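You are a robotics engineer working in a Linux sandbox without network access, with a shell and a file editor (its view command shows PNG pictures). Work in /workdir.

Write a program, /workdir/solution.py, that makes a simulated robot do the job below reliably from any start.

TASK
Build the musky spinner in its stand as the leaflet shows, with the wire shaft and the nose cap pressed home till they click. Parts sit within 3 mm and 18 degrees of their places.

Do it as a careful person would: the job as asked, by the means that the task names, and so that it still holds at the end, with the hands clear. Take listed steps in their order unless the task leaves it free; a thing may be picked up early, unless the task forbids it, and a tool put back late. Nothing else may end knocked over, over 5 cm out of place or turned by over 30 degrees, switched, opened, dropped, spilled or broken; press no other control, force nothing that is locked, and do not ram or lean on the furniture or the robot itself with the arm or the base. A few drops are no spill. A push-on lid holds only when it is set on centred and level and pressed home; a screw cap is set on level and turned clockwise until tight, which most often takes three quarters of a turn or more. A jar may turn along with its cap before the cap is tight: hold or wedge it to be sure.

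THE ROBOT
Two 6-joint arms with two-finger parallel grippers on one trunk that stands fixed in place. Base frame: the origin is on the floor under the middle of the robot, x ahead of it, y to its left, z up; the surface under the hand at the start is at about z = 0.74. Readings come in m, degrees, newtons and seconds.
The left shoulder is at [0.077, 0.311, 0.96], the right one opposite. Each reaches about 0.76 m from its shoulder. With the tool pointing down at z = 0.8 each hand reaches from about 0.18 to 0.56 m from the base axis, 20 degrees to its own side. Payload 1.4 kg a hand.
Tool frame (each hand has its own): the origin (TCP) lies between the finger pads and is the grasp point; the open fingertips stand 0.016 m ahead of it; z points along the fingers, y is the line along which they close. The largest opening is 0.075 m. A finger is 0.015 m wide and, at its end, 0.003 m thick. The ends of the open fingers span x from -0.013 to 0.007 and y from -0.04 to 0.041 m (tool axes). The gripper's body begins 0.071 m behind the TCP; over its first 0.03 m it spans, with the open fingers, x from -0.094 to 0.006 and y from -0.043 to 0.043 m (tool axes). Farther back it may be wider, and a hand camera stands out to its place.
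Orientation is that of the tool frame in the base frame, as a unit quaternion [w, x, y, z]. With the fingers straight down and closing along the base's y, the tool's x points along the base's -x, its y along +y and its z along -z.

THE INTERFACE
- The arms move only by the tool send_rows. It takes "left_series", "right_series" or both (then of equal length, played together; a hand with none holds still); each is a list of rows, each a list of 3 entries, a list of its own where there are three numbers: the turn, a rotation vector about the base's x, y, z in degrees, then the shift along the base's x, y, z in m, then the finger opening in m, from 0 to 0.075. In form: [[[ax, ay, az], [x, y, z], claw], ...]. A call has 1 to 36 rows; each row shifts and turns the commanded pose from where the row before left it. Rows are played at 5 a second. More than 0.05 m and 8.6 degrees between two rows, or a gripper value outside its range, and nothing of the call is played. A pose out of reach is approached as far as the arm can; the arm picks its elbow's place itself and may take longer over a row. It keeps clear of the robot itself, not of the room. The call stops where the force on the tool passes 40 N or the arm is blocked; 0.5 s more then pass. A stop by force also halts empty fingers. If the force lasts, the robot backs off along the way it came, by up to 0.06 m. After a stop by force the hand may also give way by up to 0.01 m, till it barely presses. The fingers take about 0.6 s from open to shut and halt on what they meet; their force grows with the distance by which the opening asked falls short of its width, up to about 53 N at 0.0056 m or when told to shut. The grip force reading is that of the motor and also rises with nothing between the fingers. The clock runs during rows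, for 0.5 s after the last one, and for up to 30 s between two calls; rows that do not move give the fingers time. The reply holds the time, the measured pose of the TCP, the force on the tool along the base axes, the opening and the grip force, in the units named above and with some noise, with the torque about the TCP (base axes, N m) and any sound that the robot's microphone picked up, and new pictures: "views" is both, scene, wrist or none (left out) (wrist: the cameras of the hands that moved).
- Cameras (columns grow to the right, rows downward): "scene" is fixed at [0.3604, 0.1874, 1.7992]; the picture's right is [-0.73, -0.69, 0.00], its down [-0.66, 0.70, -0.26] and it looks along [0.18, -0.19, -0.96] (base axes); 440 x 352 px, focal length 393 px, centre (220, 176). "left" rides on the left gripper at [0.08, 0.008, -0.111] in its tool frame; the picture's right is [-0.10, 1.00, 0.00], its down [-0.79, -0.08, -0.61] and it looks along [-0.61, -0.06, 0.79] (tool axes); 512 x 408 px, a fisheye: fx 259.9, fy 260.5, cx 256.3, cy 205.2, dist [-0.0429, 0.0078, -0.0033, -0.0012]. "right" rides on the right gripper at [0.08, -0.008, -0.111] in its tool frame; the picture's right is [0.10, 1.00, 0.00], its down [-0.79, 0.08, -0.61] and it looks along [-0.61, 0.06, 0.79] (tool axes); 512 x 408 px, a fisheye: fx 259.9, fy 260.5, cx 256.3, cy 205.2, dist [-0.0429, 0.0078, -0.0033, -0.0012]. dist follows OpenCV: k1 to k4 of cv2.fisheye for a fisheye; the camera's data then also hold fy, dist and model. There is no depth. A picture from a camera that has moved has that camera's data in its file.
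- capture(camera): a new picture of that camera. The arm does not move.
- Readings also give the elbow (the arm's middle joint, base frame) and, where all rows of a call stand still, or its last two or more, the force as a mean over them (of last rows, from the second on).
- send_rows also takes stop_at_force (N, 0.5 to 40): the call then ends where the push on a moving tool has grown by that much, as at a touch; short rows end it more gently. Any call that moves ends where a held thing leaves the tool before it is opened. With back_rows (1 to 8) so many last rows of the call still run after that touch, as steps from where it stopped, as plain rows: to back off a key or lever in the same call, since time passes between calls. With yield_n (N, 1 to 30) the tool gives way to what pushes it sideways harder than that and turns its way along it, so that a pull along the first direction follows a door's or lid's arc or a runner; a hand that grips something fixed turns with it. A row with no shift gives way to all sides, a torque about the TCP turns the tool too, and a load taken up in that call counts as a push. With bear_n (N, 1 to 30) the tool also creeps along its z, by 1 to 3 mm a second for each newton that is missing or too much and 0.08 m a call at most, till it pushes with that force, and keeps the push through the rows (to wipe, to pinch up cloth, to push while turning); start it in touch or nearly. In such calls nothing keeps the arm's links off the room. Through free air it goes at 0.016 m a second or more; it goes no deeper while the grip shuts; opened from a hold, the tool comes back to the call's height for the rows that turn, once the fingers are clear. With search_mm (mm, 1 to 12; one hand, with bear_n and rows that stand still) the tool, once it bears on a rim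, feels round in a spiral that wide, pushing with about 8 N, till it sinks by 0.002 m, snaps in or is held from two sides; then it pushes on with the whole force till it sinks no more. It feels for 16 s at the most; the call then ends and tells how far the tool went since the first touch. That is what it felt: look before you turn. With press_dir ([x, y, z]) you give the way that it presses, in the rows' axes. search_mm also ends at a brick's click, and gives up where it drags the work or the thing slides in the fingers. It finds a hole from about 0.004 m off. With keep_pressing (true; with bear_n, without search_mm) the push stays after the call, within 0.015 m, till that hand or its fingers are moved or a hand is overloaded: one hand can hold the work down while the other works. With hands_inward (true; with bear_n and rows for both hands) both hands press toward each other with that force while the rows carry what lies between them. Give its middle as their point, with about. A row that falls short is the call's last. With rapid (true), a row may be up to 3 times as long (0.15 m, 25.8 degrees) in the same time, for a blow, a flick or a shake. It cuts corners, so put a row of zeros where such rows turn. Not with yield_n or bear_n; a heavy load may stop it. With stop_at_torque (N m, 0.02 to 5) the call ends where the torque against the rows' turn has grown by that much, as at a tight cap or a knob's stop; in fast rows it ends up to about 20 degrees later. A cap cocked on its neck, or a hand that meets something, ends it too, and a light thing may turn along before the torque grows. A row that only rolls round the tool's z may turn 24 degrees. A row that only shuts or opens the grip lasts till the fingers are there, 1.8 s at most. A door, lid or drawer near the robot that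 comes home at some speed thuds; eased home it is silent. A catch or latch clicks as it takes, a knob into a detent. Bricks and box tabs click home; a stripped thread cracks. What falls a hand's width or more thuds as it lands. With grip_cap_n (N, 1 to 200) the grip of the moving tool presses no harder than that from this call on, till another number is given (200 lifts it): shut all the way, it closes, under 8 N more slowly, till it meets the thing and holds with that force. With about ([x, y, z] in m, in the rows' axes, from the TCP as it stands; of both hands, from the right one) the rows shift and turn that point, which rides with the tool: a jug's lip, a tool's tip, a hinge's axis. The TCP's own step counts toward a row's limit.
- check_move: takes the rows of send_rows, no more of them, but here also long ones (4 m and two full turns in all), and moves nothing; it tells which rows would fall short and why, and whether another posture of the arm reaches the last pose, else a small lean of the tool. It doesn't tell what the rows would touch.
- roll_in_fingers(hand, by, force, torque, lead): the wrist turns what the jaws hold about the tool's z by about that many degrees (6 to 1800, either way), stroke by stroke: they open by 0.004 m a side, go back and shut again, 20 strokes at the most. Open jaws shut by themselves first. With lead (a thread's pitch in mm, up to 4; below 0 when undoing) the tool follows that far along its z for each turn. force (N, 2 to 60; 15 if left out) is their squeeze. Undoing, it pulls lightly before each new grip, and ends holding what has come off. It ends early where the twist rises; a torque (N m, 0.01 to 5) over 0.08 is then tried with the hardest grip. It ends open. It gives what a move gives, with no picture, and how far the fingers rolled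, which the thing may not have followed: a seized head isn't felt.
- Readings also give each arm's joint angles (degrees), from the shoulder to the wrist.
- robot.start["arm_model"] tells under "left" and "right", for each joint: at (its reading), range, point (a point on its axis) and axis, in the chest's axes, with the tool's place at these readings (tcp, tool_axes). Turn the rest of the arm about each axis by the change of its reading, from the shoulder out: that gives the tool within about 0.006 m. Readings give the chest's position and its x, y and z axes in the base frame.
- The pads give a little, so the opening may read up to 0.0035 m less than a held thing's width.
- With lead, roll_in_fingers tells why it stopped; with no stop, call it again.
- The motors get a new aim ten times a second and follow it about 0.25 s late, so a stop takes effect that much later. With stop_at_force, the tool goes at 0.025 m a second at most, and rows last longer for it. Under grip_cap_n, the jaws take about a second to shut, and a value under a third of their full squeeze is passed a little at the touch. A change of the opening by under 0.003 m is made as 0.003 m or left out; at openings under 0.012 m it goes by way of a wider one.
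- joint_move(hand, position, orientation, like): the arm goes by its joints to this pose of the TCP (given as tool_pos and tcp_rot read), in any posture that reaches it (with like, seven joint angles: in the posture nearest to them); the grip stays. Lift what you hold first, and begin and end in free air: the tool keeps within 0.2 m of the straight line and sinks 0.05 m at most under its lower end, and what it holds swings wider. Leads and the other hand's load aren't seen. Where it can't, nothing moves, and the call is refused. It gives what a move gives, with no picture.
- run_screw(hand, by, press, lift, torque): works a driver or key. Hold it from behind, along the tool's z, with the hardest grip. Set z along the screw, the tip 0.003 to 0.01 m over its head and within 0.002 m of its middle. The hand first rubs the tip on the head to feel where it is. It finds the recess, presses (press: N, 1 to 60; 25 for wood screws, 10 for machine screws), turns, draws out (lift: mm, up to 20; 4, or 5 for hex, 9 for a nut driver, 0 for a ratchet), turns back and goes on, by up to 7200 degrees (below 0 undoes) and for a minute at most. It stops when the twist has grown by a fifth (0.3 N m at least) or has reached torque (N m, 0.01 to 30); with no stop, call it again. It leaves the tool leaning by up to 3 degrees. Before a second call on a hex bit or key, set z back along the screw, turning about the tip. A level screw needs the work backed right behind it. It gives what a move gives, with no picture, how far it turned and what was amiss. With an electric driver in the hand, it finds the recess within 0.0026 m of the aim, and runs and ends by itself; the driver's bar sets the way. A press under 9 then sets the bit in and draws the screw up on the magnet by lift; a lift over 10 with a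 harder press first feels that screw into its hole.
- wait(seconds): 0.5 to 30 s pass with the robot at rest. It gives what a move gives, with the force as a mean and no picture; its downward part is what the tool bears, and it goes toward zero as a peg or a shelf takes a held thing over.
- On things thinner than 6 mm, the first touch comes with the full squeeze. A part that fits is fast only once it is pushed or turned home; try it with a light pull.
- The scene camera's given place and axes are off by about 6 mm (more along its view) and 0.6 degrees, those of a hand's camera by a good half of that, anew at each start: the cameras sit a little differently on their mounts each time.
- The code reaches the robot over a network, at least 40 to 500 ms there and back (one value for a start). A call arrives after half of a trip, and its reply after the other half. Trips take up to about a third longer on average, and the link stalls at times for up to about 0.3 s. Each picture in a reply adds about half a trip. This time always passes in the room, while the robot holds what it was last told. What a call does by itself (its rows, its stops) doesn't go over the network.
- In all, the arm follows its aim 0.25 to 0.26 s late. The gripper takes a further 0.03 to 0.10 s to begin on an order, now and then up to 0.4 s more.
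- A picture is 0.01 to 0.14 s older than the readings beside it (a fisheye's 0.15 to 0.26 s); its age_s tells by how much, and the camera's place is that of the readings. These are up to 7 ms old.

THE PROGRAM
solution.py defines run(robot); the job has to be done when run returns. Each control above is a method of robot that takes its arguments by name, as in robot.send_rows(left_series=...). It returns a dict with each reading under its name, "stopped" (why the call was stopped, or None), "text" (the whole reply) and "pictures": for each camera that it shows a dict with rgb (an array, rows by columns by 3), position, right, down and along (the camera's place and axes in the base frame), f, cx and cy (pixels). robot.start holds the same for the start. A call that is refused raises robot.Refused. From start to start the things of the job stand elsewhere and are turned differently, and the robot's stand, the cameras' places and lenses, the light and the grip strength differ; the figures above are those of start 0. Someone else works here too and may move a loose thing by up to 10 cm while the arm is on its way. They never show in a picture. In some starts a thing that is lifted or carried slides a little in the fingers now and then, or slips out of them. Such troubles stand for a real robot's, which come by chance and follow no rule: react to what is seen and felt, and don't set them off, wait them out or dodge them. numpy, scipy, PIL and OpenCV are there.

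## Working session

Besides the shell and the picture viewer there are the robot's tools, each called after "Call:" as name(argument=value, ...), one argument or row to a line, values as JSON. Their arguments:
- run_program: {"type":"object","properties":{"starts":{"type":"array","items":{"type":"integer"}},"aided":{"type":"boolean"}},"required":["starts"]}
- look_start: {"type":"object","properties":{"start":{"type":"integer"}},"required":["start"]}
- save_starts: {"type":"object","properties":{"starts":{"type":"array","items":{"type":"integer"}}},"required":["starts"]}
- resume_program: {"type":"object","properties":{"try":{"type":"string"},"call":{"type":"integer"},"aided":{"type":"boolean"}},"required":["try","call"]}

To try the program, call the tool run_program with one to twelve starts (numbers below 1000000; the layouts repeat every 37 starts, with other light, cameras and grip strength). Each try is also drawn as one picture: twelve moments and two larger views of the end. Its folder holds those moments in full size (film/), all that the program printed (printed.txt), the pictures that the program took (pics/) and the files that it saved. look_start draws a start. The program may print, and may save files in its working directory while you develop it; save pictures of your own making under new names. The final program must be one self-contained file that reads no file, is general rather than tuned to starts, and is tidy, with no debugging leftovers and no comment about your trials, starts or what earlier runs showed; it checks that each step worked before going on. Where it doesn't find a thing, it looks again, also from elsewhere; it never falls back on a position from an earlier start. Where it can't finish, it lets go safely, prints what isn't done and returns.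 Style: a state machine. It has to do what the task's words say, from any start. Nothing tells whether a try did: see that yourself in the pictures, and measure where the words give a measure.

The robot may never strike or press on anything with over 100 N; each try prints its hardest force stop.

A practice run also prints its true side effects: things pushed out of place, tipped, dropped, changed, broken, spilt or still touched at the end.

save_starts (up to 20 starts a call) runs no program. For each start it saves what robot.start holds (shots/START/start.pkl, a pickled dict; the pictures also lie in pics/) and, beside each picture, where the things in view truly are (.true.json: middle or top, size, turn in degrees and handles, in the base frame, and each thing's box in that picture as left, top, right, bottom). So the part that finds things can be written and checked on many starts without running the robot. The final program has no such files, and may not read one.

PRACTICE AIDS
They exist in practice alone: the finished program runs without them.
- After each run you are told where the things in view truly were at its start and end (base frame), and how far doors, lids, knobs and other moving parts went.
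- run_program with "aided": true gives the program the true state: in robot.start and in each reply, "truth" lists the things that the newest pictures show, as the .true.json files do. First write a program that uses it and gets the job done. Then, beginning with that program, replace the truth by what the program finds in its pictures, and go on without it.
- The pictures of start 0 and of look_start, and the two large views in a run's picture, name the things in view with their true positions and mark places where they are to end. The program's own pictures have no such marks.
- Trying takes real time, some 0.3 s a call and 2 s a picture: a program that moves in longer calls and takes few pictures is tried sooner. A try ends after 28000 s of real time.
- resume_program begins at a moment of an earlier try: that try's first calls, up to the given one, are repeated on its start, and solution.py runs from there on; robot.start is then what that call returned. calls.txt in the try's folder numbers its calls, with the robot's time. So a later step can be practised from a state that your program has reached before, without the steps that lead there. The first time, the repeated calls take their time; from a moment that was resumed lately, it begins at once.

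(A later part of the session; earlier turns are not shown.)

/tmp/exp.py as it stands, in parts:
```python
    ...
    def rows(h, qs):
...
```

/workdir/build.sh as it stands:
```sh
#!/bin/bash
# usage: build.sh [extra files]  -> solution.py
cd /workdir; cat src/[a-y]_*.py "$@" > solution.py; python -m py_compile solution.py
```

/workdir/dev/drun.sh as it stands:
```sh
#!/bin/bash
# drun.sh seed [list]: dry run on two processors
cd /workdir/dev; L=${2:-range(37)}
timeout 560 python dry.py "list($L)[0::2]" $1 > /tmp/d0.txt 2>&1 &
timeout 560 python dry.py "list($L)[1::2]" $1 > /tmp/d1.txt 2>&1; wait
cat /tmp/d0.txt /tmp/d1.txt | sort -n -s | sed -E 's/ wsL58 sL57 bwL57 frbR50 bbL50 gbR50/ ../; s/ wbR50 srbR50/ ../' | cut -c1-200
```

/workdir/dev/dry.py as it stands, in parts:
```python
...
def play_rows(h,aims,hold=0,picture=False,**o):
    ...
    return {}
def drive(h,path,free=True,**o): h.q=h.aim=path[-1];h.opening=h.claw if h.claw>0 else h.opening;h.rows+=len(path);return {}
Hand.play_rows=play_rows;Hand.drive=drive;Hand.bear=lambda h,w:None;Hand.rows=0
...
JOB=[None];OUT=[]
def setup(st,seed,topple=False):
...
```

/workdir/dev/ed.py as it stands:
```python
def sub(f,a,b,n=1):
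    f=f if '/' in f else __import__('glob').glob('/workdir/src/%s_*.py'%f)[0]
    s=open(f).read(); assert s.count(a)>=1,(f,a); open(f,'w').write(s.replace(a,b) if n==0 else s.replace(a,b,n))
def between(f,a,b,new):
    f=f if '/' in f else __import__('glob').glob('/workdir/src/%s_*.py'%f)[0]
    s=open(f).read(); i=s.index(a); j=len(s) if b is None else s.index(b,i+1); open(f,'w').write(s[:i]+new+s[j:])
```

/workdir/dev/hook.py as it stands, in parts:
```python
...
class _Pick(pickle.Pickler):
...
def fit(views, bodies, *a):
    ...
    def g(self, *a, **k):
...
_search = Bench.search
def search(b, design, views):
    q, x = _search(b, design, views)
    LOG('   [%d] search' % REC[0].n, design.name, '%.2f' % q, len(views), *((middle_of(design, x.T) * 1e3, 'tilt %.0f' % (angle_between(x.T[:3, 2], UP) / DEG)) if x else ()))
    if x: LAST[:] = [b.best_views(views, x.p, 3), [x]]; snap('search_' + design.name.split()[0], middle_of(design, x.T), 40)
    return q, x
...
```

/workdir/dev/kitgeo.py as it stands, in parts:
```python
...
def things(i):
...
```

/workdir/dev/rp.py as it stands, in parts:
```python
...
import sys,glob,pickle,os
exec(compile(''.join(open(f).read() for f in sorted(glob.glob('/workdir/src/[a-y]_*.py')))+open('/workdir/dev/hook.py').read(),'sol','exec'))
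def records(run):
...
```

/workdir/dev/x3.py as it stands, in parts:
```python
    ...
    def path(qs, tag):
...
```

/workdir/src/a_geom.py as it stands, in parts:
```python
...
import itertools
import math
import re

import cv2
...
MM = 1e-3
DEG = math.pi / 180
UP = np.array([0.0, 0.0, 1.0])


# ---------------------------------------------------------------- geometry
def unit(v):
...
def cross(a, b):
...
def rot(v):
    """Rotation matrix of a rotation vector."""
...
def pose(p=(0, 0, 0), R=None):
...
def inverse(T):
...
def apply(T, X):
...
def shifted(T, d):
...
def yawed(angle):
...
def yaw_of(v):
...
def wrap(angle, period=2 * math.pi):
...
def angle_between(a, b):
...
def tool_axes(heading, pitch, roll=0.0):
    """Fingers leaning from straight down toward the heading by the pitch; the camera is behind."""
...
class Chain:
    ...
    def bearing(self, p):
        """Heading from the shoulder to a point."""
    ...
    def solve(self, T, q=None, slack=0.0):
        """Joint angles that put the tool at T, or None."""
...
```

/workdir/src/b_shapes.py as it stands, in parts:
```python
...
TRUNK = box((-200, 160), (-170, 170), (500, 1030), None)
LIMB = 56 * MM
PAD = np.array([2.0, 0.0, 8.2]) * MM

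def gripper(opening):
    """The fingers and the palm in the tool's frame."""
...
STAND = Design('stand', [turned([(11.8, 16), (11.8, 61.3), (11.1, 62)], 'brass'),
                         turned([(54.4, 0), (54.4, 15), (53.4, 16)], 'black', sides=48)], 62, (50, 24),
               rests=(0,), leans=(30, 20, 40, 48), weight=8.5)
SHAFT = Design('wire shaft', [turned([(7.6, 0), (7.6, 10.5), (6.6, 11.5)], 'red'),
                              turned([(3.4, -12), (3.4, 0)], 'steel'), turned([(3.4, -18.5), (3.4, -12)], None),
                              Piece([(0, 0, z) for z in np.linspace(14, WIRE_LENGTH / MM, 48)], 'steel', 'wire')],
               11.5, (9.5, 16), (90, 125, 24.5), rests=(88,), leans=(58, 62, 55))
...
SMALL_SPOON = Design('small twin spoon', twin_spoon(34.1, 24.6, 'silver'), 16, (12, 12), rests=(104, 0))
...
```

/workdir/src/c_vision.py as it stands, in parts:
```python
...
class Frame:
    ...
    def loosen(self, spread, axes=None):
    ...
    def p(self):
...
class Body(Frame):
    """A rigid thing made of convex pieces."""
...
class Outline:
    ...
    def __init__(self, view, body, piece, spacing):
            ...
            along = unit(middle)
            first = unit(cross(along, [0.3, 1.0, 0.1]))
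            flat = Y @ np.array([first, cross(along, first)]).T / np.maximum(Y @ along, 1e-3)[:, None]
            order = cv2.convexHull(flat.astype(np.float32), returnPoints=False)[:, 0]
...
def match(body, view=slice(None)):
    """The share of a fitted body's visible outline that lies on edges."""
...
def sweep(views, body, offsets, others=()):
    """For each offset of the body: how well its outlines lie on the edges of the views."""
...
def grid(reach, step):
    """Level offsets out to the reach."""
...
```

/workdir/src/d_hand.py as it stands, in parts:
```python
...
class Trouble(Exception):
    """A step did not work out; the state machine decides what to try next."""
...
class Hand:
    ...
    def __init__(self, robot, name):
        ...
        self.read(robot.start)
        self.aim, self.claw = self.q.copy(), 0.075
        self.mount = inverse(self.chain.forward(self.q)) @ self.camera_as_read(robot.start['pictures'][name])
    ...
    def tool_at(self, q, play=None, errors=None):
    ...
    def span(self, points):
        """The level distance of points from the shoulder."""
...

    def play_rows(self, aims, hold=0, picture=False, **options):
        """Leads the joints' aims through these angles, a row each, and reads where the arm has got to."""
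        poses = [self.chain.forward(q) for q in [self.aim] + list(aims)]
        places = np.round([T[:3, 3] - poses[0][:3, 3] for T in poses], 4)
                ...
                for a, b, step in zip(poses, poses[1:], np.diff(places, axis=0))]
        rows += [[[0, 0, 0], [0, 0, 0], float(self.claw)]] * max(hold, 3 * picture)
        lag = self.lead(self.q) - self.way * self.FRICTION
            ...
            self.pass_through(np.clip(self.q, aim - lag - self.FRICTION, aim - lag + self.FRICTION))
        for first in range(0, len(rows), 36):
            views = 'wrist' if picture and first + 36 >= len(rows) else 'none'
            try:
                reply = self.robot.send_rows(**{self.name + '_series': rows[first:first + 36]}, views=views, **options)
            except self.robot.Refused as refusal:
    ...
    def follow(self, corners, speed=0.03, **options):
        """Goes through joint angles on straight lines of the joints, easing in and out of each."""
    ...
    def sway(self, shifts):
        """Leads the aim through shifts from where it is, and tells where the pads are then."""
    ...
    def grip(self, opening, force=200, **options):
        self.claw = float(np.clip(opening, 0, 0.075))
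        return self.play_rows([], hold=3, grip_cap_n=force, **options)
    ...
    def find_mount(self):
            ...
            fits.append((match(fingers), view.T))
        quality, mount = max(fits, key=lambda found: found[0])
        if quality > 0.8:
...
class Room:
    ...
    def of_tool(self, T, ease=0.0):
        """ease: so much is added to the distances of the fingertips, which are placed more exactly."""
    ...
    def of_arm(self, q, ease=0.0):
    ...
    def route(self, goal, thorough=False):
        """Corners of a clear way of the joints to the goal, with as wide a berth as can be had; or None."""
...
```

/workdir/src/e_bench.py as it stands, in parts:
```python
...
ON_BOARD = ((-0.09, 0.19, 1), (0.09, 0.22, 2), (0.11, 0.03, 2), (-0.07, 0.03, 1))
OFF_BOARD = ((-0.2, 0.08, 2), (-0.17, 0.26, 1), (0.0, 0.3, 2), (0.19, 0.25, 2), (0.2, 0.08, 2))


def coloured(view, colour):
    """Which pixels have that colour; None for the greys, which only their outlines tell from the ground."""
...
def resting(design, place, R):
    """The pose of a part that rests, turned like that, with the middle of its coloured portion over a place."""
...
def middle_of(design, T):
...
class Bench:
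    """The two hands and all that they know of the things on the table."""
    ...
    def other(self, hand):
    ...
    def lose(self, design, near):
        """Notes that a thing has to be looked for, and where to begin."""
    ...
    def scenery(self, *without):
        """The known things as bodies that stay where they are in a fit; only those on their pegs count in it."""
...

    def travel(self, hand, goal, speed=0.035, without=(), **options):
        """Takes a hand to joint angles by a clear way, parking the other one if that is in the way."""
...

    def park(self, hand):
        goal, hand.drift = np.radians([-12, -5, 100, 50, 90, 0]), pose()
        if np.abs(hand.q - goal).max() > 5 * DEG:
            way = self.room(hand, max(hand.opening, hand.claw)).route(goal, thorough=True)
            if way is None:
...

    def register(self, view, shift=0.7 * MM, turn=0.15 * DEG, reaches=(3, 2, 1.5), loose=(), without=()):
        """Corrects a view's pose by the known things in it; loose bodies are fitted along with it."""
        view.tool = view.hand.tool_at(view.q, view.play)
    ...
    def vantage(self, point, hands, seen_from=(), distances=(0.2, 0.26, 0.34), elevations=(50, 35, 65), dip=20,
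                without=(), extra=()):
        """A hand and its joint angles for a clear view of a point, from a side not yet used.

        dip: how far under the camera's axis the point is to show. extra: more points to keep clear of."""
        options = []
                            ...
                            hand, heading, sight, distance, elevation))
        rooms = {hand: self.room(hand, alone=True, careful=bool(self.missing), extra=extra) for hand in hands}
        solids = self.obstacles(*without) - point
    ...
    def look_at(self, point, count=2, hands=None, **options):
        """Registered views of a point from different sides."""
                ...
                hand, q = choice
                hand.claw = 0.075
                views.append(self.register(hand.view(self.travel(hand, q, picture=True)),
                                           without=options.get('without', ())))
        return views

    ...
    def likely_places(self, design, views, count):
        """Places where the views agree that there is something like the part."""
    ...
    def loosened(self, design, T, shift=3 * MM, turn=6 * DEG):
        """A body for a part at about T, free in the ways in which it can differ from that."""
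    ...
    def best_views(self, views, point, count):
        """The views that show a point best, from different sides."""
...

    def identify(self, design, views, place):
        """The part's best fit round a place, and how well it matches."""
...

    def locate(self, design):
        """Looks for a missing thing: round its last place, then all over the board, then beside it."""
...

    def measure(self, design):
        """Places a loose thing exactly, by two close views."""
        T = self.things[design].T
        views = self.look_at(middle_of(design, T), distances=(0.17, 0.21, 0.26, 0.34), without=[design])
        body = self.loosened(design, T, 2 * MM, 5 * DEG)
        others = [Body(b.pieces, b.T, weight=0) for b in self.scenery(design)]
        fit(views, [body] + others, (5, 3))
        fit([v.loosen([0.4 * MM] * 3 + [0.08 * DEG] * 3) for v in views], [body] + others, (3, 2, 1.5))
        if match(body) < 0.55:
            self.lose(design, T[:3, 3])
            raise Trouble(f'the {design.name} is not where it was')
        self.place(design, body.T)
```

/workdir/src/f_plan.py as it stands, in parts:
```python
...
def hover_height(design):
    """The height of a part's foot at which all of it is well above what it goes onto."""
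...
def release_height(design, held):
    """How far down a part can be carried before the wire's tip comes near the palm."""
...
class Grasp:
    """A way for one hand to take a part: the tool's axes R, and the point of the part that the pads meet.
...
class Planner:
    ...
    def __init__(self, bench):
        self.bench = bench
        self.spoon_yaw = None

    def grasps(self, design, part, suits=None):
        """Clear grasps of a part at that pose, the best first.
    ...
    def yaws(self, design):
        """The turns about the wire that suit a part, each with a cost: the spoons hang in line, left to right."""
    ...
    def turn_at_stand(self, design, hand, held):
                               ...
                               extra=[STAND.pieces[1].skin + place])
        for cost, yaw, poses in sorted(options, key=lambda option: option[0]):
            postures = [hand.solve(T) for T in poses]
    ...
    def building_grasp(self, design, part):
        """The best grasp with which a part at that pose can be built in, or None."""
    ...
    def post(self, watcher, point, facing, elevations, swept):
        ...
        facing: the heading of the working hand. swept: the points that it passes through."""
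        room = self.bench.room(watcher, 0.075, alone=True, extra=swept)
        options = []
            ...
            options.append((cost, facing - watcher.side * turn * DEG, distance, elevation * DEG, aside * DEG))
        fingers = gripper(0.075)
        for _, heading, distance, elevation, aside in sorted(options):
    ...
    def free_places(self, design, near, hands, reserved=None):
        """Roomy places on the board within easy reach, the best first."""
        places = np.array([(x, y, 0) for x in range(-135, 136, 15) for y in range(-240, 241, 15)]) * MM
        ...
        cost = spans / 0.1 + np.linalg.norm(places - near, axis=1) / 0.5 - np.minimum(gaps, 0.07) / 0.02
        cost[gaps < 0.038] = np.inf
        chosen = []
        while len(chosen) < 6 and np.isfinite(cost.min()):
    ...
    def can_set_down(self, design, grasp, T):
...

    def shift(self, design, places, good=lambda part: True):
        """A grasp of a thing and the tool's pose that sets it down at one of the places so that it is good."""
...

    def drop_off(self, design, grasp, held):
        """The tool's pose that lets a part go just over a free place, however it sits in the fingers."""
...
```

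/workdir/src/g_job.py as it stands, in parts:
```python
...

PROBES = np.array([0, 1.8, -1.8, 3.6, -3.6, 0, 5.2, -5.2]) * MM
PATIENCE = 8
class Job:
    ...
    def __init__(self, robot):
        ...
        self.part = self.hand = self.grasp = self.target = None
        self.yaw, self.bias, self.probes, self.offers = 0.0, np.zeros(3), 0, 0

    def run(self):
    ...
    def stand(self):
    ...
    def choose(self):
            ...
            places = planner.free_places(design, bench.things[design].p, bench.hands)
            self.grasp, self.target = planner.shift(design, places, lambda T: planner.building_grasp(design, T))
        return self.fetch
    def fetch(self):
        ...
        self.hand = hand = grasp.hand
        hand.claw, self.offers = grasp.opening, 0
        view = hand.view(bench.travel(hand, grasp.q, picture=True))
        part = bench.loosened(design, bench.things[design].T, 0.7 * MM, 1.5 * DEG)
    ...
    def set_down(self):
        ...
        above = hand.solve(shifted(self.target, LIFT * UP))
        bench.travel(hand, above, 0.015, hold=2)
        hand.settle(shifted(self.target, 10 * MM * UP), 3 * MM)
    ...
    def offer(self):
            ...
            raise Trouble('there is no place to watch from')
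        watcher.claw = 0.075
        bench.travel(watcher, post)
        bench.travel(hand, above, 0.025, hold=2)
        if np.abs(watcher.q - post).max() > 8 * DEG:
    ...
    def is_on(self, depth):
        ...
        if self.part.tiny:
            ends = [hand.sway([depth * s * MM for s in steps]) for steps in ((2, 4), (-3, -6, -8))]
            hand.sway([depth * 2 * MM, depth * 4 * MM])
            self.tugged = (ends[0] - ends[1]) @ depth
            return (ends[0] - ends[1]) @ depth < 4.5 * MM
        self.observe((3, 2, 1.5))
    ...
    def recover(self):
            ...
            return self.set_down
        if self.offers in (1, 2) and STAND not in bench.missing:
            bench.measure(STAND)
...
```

```bash
cd /workdir/dev && cat > d3.py <<'EOF'
from dry import *
import sys
st=int(sys.argv[1])
_travel=Bench.travel
def travel(b,hand,goal,*a,**k):
    try: return _travel(b,hand,goal,*a,**k)
    except Trouble:
        room=b.room(hand,max(hand.opening,hand.claw))
        print('travel',hand.name,'from',np.degrees(hand.q).round(),'gap',room.of_arm(hand.q)*1e3,'to',np.degrees(goal).round(),'gap',room.of_arm(goal)*1e3,hand.opening,hand.claw)
        print(' tool from',hand.pads*1e3,'to',apply(hand.tool_at(goal),PAD)*1e3,'stand',JOB[0].stand.p*1e3,'other',np.degrees(b.other(hand).q).round())
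        for q in (hand.q,goal):
            T=hand.tool_at(q);print('  tool gap',room.of_tool(T)*1e3,'axes z',T[:3,2],'x',T[:3,0])
            for up,back in ((.04,0),(.1,0),(0,.06),(.06,.1),(.16,.12)):
                q2=hand.solve(shifted(T,up*UP-back*unit((T[:3,3]-hand.shoulder)*[1,1,0])),q)
                print('  ',up,back,None if q2 is None else np.array([room.of_arm(q+(q2-q)*s)*1e3 for s in np.linspace(0,1,6)]))
        raise
Bench.travel=travel
np.set_printoptions(precision=2,suppress=True,linewidth=160)
job=setup(st,st,st%2);state=job.arrange
while state:
    try: state=state()
    except Trouble as t: print(st,state.__name__,t);break
EOF
(timeout 280 python d3.py 5 > /tmp/a.txt 2>&1 &) ; timeout 280 python d3.py 10; sleep 25; cat /tmp/a.txt
```

```text
travel right from [ 34.   3. 116.  11.  54. -26.] gap 50.0 to [ 46.  29. 130. -23. 115.  25.] gap 1.4953392729745336 0.075 0.027000000000000003
 tool from [-89.2  -97.5  237.28] to [ -52.66 -134.02   39.76] stand [-64.01 -32.     0.  ] other [-12.  -5. 100.  50.  90.   0.]
  tool gap 50.0 axes z [ 0.22  0.82 -0.53] x [-0.14 -0.51 -0.85]
   0.04 0 [50. 50. 50. 50. 50. 50.]
   0.1 0 [50. 50. 50. 50. 50. 50.]
   0 0.06 [50. 50. 50. 50. 50. 50.]
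   0.06 0.1 [50. 50. 50. 50. 50. 50.]
   0.16 0.12 [50. 50. 50. 50. 50. 50.]
  tool gap 2.992826192939266 axes z [ 0.75  0.13 -0.64] x [-0.63 -0.11 -0.77]
   0.04 0 [1.5  1.9  2.53 3.21 5.74 8.28]
   0.1 0 [ 1.5   1.11  4.16 11.65 17.98 23.94]
   0 0.06 [ 1.5  10.21 21.06 26.2  19.21 15.8 ]
   0.06 0.1 [ 1.5  17.4  34.28 29.48 13.4  -2.65]
   0.16 0.12 [  1.5   17.79  37.8   27.58   5.82 -17.59]
10 fetch no clear way for the right hand
travel left from [ 42.  27. 127.  -1. 128.  42.] gap 13.95651845066358 to [ 24.  27. 111.  19.  88.   1.] gap 0.9412728227828661 0.018500000000000003 0.075
 tool from [-160.99   50.24   34.12] to [-128.59   63.73   63.37] stand [-112.    -47.99    0.  ] other [-12.  -5. 100.  50.  90.   0.]
  tool gap 14.270063933917255 axes z [ 0.67  0.27 -0.69] x [-0.7  -0.08 -0.71]
   0.04 0 [13.96  9.81 10.16  9.93  9.83  9.89]
   0.1 0 [13.96  8.79  7.35  8.89 15.18 23.83]
   0 0.06 [13.96 20.2  24.33 28.6  29.43 18.83]
   0.06 0.1 [ 13.96  21.63  36.03  19.52   1.59 -16.14]
   0.16 0.12 [ 13.96  23.05  38.26  16.51  -7.5  -27.37]
  tool gap 0.7720027566981806 axes z [ 0.36 -0.15 -0.92] x [-0.85  0.35 -0.39]
   0.04 0 [ 0.94  3.91  6.47 10.12 13.45 16.17]
   0.1 0 [ 0.94  7.6  14.76 20.52 25.77 30.34]
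   0 0.06 [ 0.94  6.43 13.7  19.68 21.84 28.51]
   0.06 0.1 [ 0.94 16.25 29.82 40.1  50.   50.  ]
   0.16 0.12 [ 0.94 21.4  39.45 50.   50.   50.  ]
5 choose no clear way for the left hand
```

```bash
cd /workdir/dev && cat > _e.py <<'EOF'
from ed import *
between('e','    def travel(self','    def park(self','''    def travel(self, hand, goal, opening=None, speed=0.035, **options):
        """Takes a hand to joint angles by a clear way, parking the other one if that is in the way.

        The fingers narrow to the opening before the way, or widen to it after."""
        hand.drift, pause = pose(), []
        if opening is not None and opening < hand.claw:
            hand.claw, pause = opening, [hand.q]
        for attempt in range(3):
            room = self.room(hand, hand.claw or hand.opening, careful=bool(self.missing))
            way = room.route(goal, thorough=attempt > 0) if room.of_arm(goal) > 2 * MM else None
            if way:
                with contextlib.suppress(Shortfall):
                    return hand.follow(pause + way, speed, opening=opening, **options)
            self.park(self.other(hand))
            pause = []
        raise Trouble(f'no clear way for the {hand.name} hand')

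''')
sub('e',"way = self.room(hand, max(hand.opening, hand.claw)).route(goal, thorough=True)","way = self.room(hand).route(goal, thorough=True)")
sub('e',"rooms = {hand: self.room(hand, alone=True, careful=bool(self.missing), extra=extra) for hand in hands}","rooms = {hand: self.room(hand, WIDE, alone=True, careful=bool(self.missing)) for hand in hands}")
sub('e',"""                without=(), extra=()):
        \"\"\"A hand and its""","""                without=()):
        \"\"\"A hand and its""")
sub('e'," extra: more points to keep clear of.","")
sub('e',"""                hand.claw = 0.075
                views.append(self.register(hand.view(self.travel(hand, q, picture=True)),
                                           without=options.get('without', ())))
""","""                view = hand.view(self.travel(hand, q, WIDE, picture=True))
                views.append(self.register(view, without=options.get('without', ())))
""")
sub('b',"LIMB = 56 * MM\n","LIMB, WIDE = 56 * MM, 75 * MM\n")
sub('d',"self.aim, self.claw = self.q.copy(), 0.075","self.aim, self.claw = self.q.copy(), WIDE")
sub('d',"np.clip(opening, 0, 0.075)","np.clip(opening, 0, WIDE)")
sub('d',"""    def play_rows(self, aims, hold=0, picture=False, **options):
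        \"\"\"Leads the joints' aims through these angles, a row each, and reads where the arm has got to.\"\"\"
""","""    def play_rows(self, aims, hold=0, picture=False, opening=None, **options):
        \"\"\"Leads the joints' aims through these angles, a row each, and reads where the arm has got to.

        hold: so many still rows follow. opening: the fingers go to it in those.\"\"\"
""")
sub('d',"""        rows += [[[0, 0, 0], [0, 0, 0], float(self.claw)]] * max""","""        if opening not in (None, self.claw):
            self.claw, hold = opening, 6
        rows += [[[0, 0, 0], [0, 0, 0], float(self.claw)]] * max""")
sub('f',"self.bench.room(watcher, 0.075, alone","self.bench.room(watcher, WIDE, alone")
sub('f',"gripper(0.075)","gripper(WIDE)")
sub('g',"""        hand.claw, self.offers = grasp.opening, 0
        view = hand.view(bench.travel(hand, grasp.q, picture=True))""","""        self.offers = 0
        view = hand.view(bench.travel(hand, grasp.q, grasp.opening, picture=True))""")
sub('g',"bench.travel(hand, above, 0.015, hold=2)","bench.travel(hand, above, speed=0.015, hold=2)")
sub('g',"""        watcher.claw = 0.075
        bench.travel(watcher, post)
        bench.travel(hand, above, 0.025, hold=2)""","""        bench.travel(watcher, post, WIDE)
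        bench.travel(hand, above, speed=0.025, hold=2)""")
sub('/workdir/dev/dry.py',"def drive(h,path,free=True,**o): h.q=h.aim=path[-1];","def drive(h,path,free=True,opening=None,**o): h.claw=h.claw if opening is None else opening;h.q=h.aim=path[-1];")
EOF
python _e.py; grep -n "0\.075" ../src/*.py; cat > d4.py <<'EOF'
from dry import *
np.set_printoptions(precision=2,suppress=True,linewidth=160)
st=int(sys.argv[1])
job=setup(st,st,st%2);state=job.arrange
while not(state==job.choose and len(job.built)==9): state=state()
b=job.bench;p=job.planner;D=SMALL_SPOON
print('stand',job.stand.p*1e3,'spoon yaw',p.spoon_yaw/DEG,'spoon',b.things[D].p*1e3)
for h in b.hands:
  for az in (0,90,180,270):
    part=pose();g=Grasp(h,tool_axes(az*DEG,90*DEG),pose((0,0,.3)),UP*D.pinch_height,D.width)
    place=job.stand.p;lowest=release_height(D,g.held)
    room=b.room(h,D.width+13*MM,[D,STAND],alone=True,cargo=False,extra=[STAND.pieces[1].skin+place])
    for yaw,extra in p.yaws(D)[::3]:
        poses=[pose(place+UP*z,yawed(yaw))@inverse(g.held) for z in (hover_height(D),lowest)]
        sw=abs(wrap(yaw_of(poses[0][:3,2]+poses[0][:3,0])-h.bearing(place)))/DEG
        qs=[h.solve(T) for T in poses]
        if sw<100: print(h.name,az,'yaw %.0f swerve %.0f'%(yaw/DEG,sw),[None if q is None else np.degrees(q).round() for q in qs],None if qs[1] is None else room.of_arm(qs[1])*1e3)
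EOF
time python d4.py 0
```

```text
stand [-86.04 -42.57   0.  ] spoon yaw 90.0 spoon [-62.46  48.94   9.57]
left 0 yaw 270 swerve 55 [array([ 14.,  18., 109., -37.,  15.,  -1.]), array([ 14.,  25., 117., -52.,  15.,  -1.])] 50.0
left 90 yaw 270 swerve 35 [array([ 51.,   6., 123., -39., 142.,   0.]), array([ 51.,  15., 131., -56., 142.,   0.])] 50.0
left 180 yaw 90 swerve 55 [array([ 14.,  18., 109., -37.,  15.,  -1.]), array([ 14.,  25., 117., -52.,  15.,  -1.])] 50.0
left 270 yaw 90 swerve 35 [array([ 51.,   6., 123., -39., 142.,   0.]), array([ 51.,  15., 131., -56., 142.,   0.])] 50.0
right 0 yaw 90 swerve 51 [array([ 20.,  25., 100., -33.,  22.,  -0.]), array([ 20.,  31., 107., -47.,  22.,  -0.])] 50.0
right 90 yaw 270 swerve 39 [array([ 54.,  18., 108., -35., 145.,   0.]), array([ 54.,  26., 116., -49., 145.,   0.])] 50.0
right 180 yaw 270 swerve 51 [array([ 20.,  25., 100., -33.,  22.,  -0.]), array([ 20.,  31., 107., -47.,  22.,  -0.])] 50.0
right 270 yaw 90 swerve 39 [array([ 54.,  18., 108., -35., 145.,   0.]), array([ 54.,  26., 116., -49., 145.,   0.])] 50.0
real	0m21.465s
user	0m21.572s
sys	0m0.084s
```

```bash
cd /workdir/dev && cat >> d4.py <<'EOF'
pl=p.free_places(D,b.things[D].p,b.hands);print(np.array(pl)*1e3)
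gs=list(itertools.islice(p.grasps(D,b.things[D].T),16))
for g in gs: print(g.hand.name,'blade' if g.normal is not None else 'hub','%.1f'%g.cost,np.degrees(g.q).round(),g.T[:3,2])
c=[0,0,0];_c=p.can_set_down
def csd(*a):
    r=_c(*a);c[0]+=1;c[1]+=r;return r
p.can_set_down=csd
def good(T):
    r=p.building_grasp(D,T);c[2]+=1;print('good?',T[:3,3]*1e3,yaw_of(T[:3,2])/DEG,bool(r));return r
t=time.time();p.shift(D,pl,good);print(c,time.time()-t)
EOF
python d4.py 0 | tail -n +10 | head -60
```

```text
[[ -45.   75.    0.]
 [-135.   75.    0.]
 [   0.  225.    0.]
 [   0.   60.    0.]
 [ -90.   75.    0.]
 [-135.  240.    0.]]
left blade 2.4 [22. 47. 80. 38. 90. 13.] [ 0.24 -0.1  -0.97]
left blade 2.6 [ 9. 54. 71. 59. 77. 72.] [-0.11 -0.23 -0.97]
left blade 2.7 [21. 68. 40. 72. 91. 19.] [ 0.  0. -1.]
left blade 2.8 [22. 68. 40. 72. 91. 16.] [ 0.  0. -1.]
left blade 2.8 [22. 68. 40. 72. 91. 16.] [ 0.  0. -1.]
left blade 2.8 [ 20.  43.  86.  47.  76. -93.] [-0.03 -0.26 -0.97]
left blade 2.9 [ 22.  36. 102.  13.  90.  13.] [ 0.43 -0.19 -0.88]
left blade 3.0 [ 19.  48.  78.  56.  76. -96.] [-0.11 -0.23 -0.97]
left blade 3.0 [22. 68. 39. 72. 91. 13.] [ 0.  0. -1.]
left blade 3.1 [21. 66. 43. 70. 91. 27.] [ 0.  0. -1.]
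left blade 3.1 [ 13.  42.  89.  45.  63. -98.] [-0.06 -0.47 -0.88]
left blade 3.1 [22. 48. 77. 39. 90. 13.] [ 0.24 -0.1  -0.97]
left blade 3.1 [22. 45. 83. 37. 90. 13.] [ 0.24 -0.1  -0.97]
left blade 3.2 [ 8. 55. 70. 60. 77. 72.] [-0.11 -0.23 -0.97]
left blade 3.3 [  14.   51.   73.   62.   64. -104.] [-0.2  -0.42 -0.88]
left blade 3.3 [21. 66. 44. 70. 91. 30.] [ 0.  0. -1.]
good? [-35.02  69.18   9.57] -30.248106850089094 False
good? [-33.64  72.95   9.57] -10.248106850089092 False
good? [-125.02   69.18    9.57] -30.248106850089094 True
[23, 3, 3] 3.284980297088623
```

```bash
cd /workdir/dev && cat > _e.py <<'EOF'
from ed import *
# shift by cost, tabu
between('f','    def shift(self','    def drop_off(self','''    def shift(self, design, places, build=False):
        """A grasp of a thing, and the tool's pose that sets it down at one of the places.

        build: it is to lie there so that it can be taken and built in."""
        part = self.bench.things[design].T
        grasps = list(itertools.islice(self.grasps(design, part), 16))
        tilt = min(design.rests, key=lambda a: abs(a * DEG - angle_between(part[:3, 2], UP)))
        level = max((yawed(yaw * DEG) @ rot([tilt * DEG, 0, 0]) @ yawed(spin * DEG) for yaw in range(0, 360, 5)
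                     for spin in range(0, 360, 180 if design.bladed else 5)), key=lambda R: np.sum(R * part[:3, :3]))
        targets = []
        for (rank, place), turn in itertools.product(enumerate(places), range(-180, 180, 20)):
            target = resting(design, place, yawed(turn * DEG) @ level)
            outward = min(self.bench.hands, key=lambda hand: hand.span(place)).bearing(place)
            askew = abs(wrap(yaw_of(target[:3, 2]) - outward)) if tilt else 0
            targets.append((askew + 0.3 * rank + abs(turn) / 200, len(targets), target))
        plans = []
        for _, _, target in sorted(targets):
            grasp = next((g for g in grasps if self.can_set_down(design, g, target @ inverse(g.held))), None)
            if grasp:
                then = self.building_grasp(design, target) if build else grasp
                plans.append((then.cost if then else 99, len(plans), grasp, target))
                if not build or min(plans)[0] < 1.5 + 0.25 * len(plans) or len(plans) == 24:
                    break
        if plans:
            _, _, grasp, target = min(plans)
            self.used.append((design, middle_of(design, target)))
            return grasp, target @ inverse(grasp.held)
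        if not grasps or design is STAND:
            raise Trouble(f'the {design.name} cannot be taken')
        return grasps[0], self.drop_off(design, grasps[0], grasps[0].held)

''')
sub('f',"        self.spoon_yaw = None\n","        self.spoon_yaw, self.used = None, []\n")
sub('f',"""        cost[gaps < 0.038] = np.inf
""","""        cost += sum(np.linalg.norm(places - place, axis=1) < 0.035 for d, place in self.used if d is design)
        cost[gaps < 0.038] = np.inf
""")
sub('f',"Roomy places on the board within easy reach, the best first.","Roomy places on the board within easy reach, the best first; those tried before count less.")
sub('g',"planner.shift(design, places, lambda T: planner.building_grasp(design, T))","planner.shift(design, places, build=True)")
sub('g',"PROBES = np.array([0, 1.8, -1.8, 3.6, -3.6, 0, 5.2, -5.2]) * MM","PROBES = np.array([0, 1.8, -1.8, 3.6, -3.6]) * MM")
sub('g',"""            ends = [hand.sway([depth * s * MM for s in steps]) for steps in ((2, 4), (-3, -6, -8))]
            hand.sway([depth * 2 * MM, depth * 4 * MM])
            self.tugged = (ends[0] - ends[1]) @ depth
            return (ends[0] - ends[1]) @ depth < 4.5 * MM""","""            ends = [hand.sway(np.outer(steps, depth) * MM) for steps in ((3, 6, 8), (-4, -8, -12, -16), (4, 8))]
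            self.tugged = (ends[0] - ends[1]) @ depth
            return (ends[0] - ends[1]) @ depth < 6 * MM""")
sub('g',"if self.offers in (1, 2) and STAND not in bench.missing:","if 0 < self.offers < 3 - self.part.tiny and STAND not in bench.missing:")
# odd poses
between('e','    def identify(self','    def locate(self','''    def identify(self, design, views, place, odd=False):
        """The part's best fit round a place, and how well it matches. odd: it may be a spoon that leans any way."""
        views = self.best_views(views, place, 4)
        others = [Body([p for p in b.pieces if np.linalg.norm(apply(b.T, p.points.mean(0)) - place) < 0.15],
                       b.T, weight=0) for b in self.scenery(design)]
        offsets, guesses = grid(0.024, 0.002), []
        if design.seat is not None and np.linalg.norm((design.seat - place)[:2]) < 0.025:
            guesses.append((1.0, pose(design.seat)))
        for tilt, spin in LEANING if odd else [(tilt, 0) for tilt in design.rests]:
            step = 3 if design is SHAFT else 12
            for yaw in range(0, 360, step) if tilt else range(0, 180, step) if design.bladed else [0]:
                T = resting(design, place, yawed(yaw * DEG) @ rot([tilt * DEG, 0, 0]) @ yawed(spin * DEG))
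                score = sweep(views[:3], Body(design.pieces, T), offsets, others)
                guesses.append((score.max(), shifted(T, offsets[score.argmax()])))
        best = (0.0, None)
        for _, T in sorted(guesses, key=first)[-6 if odd else -3:]:
            body = self.loosened(design, T, 4 * MM, 8 * DEG)
            fit(views, [body] + others, (5, 4, 3))
            fit([copy.copy(v).loosen([0.5 * MM] * 3 + [0.1 * DEG] * 3) for v in views], [body] + others, (3, 2, 1.5))
            best = max(best, (match(body), body), key=first)
        return best

    def search(self, design, views, places=None):
        """The part's best fit, anywhere on or beside the board if no places are given, and how well it matches."""
        best = (0.0, None)
        for place in places or self.likely_places(design, views, 5):
            best = max(best, self.identify(design, views, place), key=first)
            if best[0] > 0.65:
                return best
        if design.bladed and best[0] > 0.2:
            best = max(best, self.identify(design, views, middle_of(design, best[1].T), odd=True), key=first)
        return best

''')
between('e','    def measure(self',None,'''    def measure(self, design):
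        """Places a loose thing exactly, by two close views."""
        T = self.things[design].T
        views = self.look_at(middle_of(design, T), distances=(0.17, 0.21, 0.26, 0.34), without=[design])
        body = self.loosened(design, T, 2 * MM, 5 * DEG)
        others = [Body(b.pieces, b.T, weight=0) for b in self.scenery(design)]
        fit(views, [body] + others, (5, 3))
        fit([copy.copy(v).loosen([0.4 * MM] * 3 + [0.08 * DEG] * 3) for v in views], [body] + others, (3, 2, 1.5))
        if match(body) < 0.65:
            body = max((match(body), body), self.search(design, views, [middle_of(design, T)]), key=first)[1]
        if match(body) < 0.55:
            self.lose(design, T[:3, 3])
            raise Trouble(f'the {design.name} is not where it was')
        self.place(design, body.T)
''')
sub('e',"""OFF_BOARD = (""","""OFF_BOARD = (""")
sub('e',"""(0.2, 0.08, 2))
""","""(0.2, 0.08, 2))
# Tilts, and spins about the bore, of a spoon that leans on something or lies on the face of a blade.
LEANING = ((20, 0), (45, 0), (70, 0), (90, 0), (130, 0), (20, 90), (118, 90))
""")
sub('a',"UP = np.array([0.0, 0.0, 1.0])\n","UP = np.array([0.0, 0.0, 1.0])\nfirst = operator.itemgetter(0)\n")
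sub('a',"import math\n","import math\nimport operator\n")
sub('d',"key=lambda found: found[0])","key=first)")
sub('f',"key=lambda option: option[0])","key=first)")
sub('c',"""            first = unit(cross(along, [0.3, 1.0, 0.1]))
            flat = Y @ np.array([first, cross(along, first)]).T""","""            side = unit(cross(along, [0.3, 1.0, 0.1]))
            flat = Y @ np.array([side, cross(along, side)]).T""")
sub('d',"""        for first in range(0, len(rows), 36):
            views = 'wrist' if picture and first + 36 >= len(rows) else 'none'
            try:
                reply = self.robot.send_rows(**{self.name + '_series': rows[first:first + 36]}, views=views, **options)""","""        for k in range(0, len(rows), 36):
            views = 'wrist' if picture and k + 36 >= len(rows) else 'none'
            try:
                reply = self.robot.send_rows(**{self.name + '_series': rows[k:k + 36]}, views=views, **options)""")
sub('/workdir/dev/hook.py',"""def search(b, design, views):
    q, x = _search(b, design, views)""","""def search(b, design, views, *a):
    q, x = _search(b, design, views, *a)""")
EOF
python _e.py; grep -n "first" ../src/*.py | grep -v '"""' | cut -c1-140; time ./drun.sh 0 "[0,5,10,14]"
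```

```text
../src/a_geom.py:20:first = operator.itemgetter(0)
../src/b_shapes.py:136:FIRST_RED = Design('first red bead', bead('red'), 12, (6.5, 14), (-100, -130, 14), leans=(50, 42, 34))
../src/d_hand.py:254:        quality, mount = max(fits, key=first)
../src/e_bench.py:131:    def first_look(self):
../src/e_bench.py:338:        for _, T in sorted(guesses, key=first)[-6 if odd else -3:]:
../src/e_bench.py:342:            best = max(best, (match(body), body), key=first)
../src/e_bench.py:349:            best = max(best, self.identify(design, views, place), key=first)
../src/e_bench.py:353:            best = max(best, self.identify(design, views, middle_of(design, best[1].T), odd=True), key=first)
../src/e_bench.py:380:            body = max((match(body), body), self.search(design, views, [middle_of(design, T)]), key=first)[1]
../src/f_plan.py:154:        for cost, yaw, poses in sorted(options, key=first):
../src/g_job.py:45:        bench.first_look()
0 37s r 0.48 0.53 ltsR50* wsL58 sL57 bwR57 frbR50 bbL50 gbR50 ltsL50 .. stsL121# stsL100# stsL100(4.4) ncL50
5 37s r 0.47 0.51 sL30* .. ltsR81#(4.7) ltsL90 .. stsL138# stsL90 ncL50
10 37s r 0.40 0.49 sL30* wsL58 sR57 bwR57 frbL50 bbL50 gbL50 ltsL50 .. stsL70# stsL90 ncL50
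14 43s r 0.40 0.50 sL30* wsL58 sL57 bwR57 frbR50 bbL50 gbR50 ltsR50 .. stsR70# stsL121# stsL90 ncL50
real	1m20.461s
user	2m33.477s
sys	0m0.184s
```

```bash
cd /workdir && ./build.sh dev/hook.py
```

```text
(no output)
```

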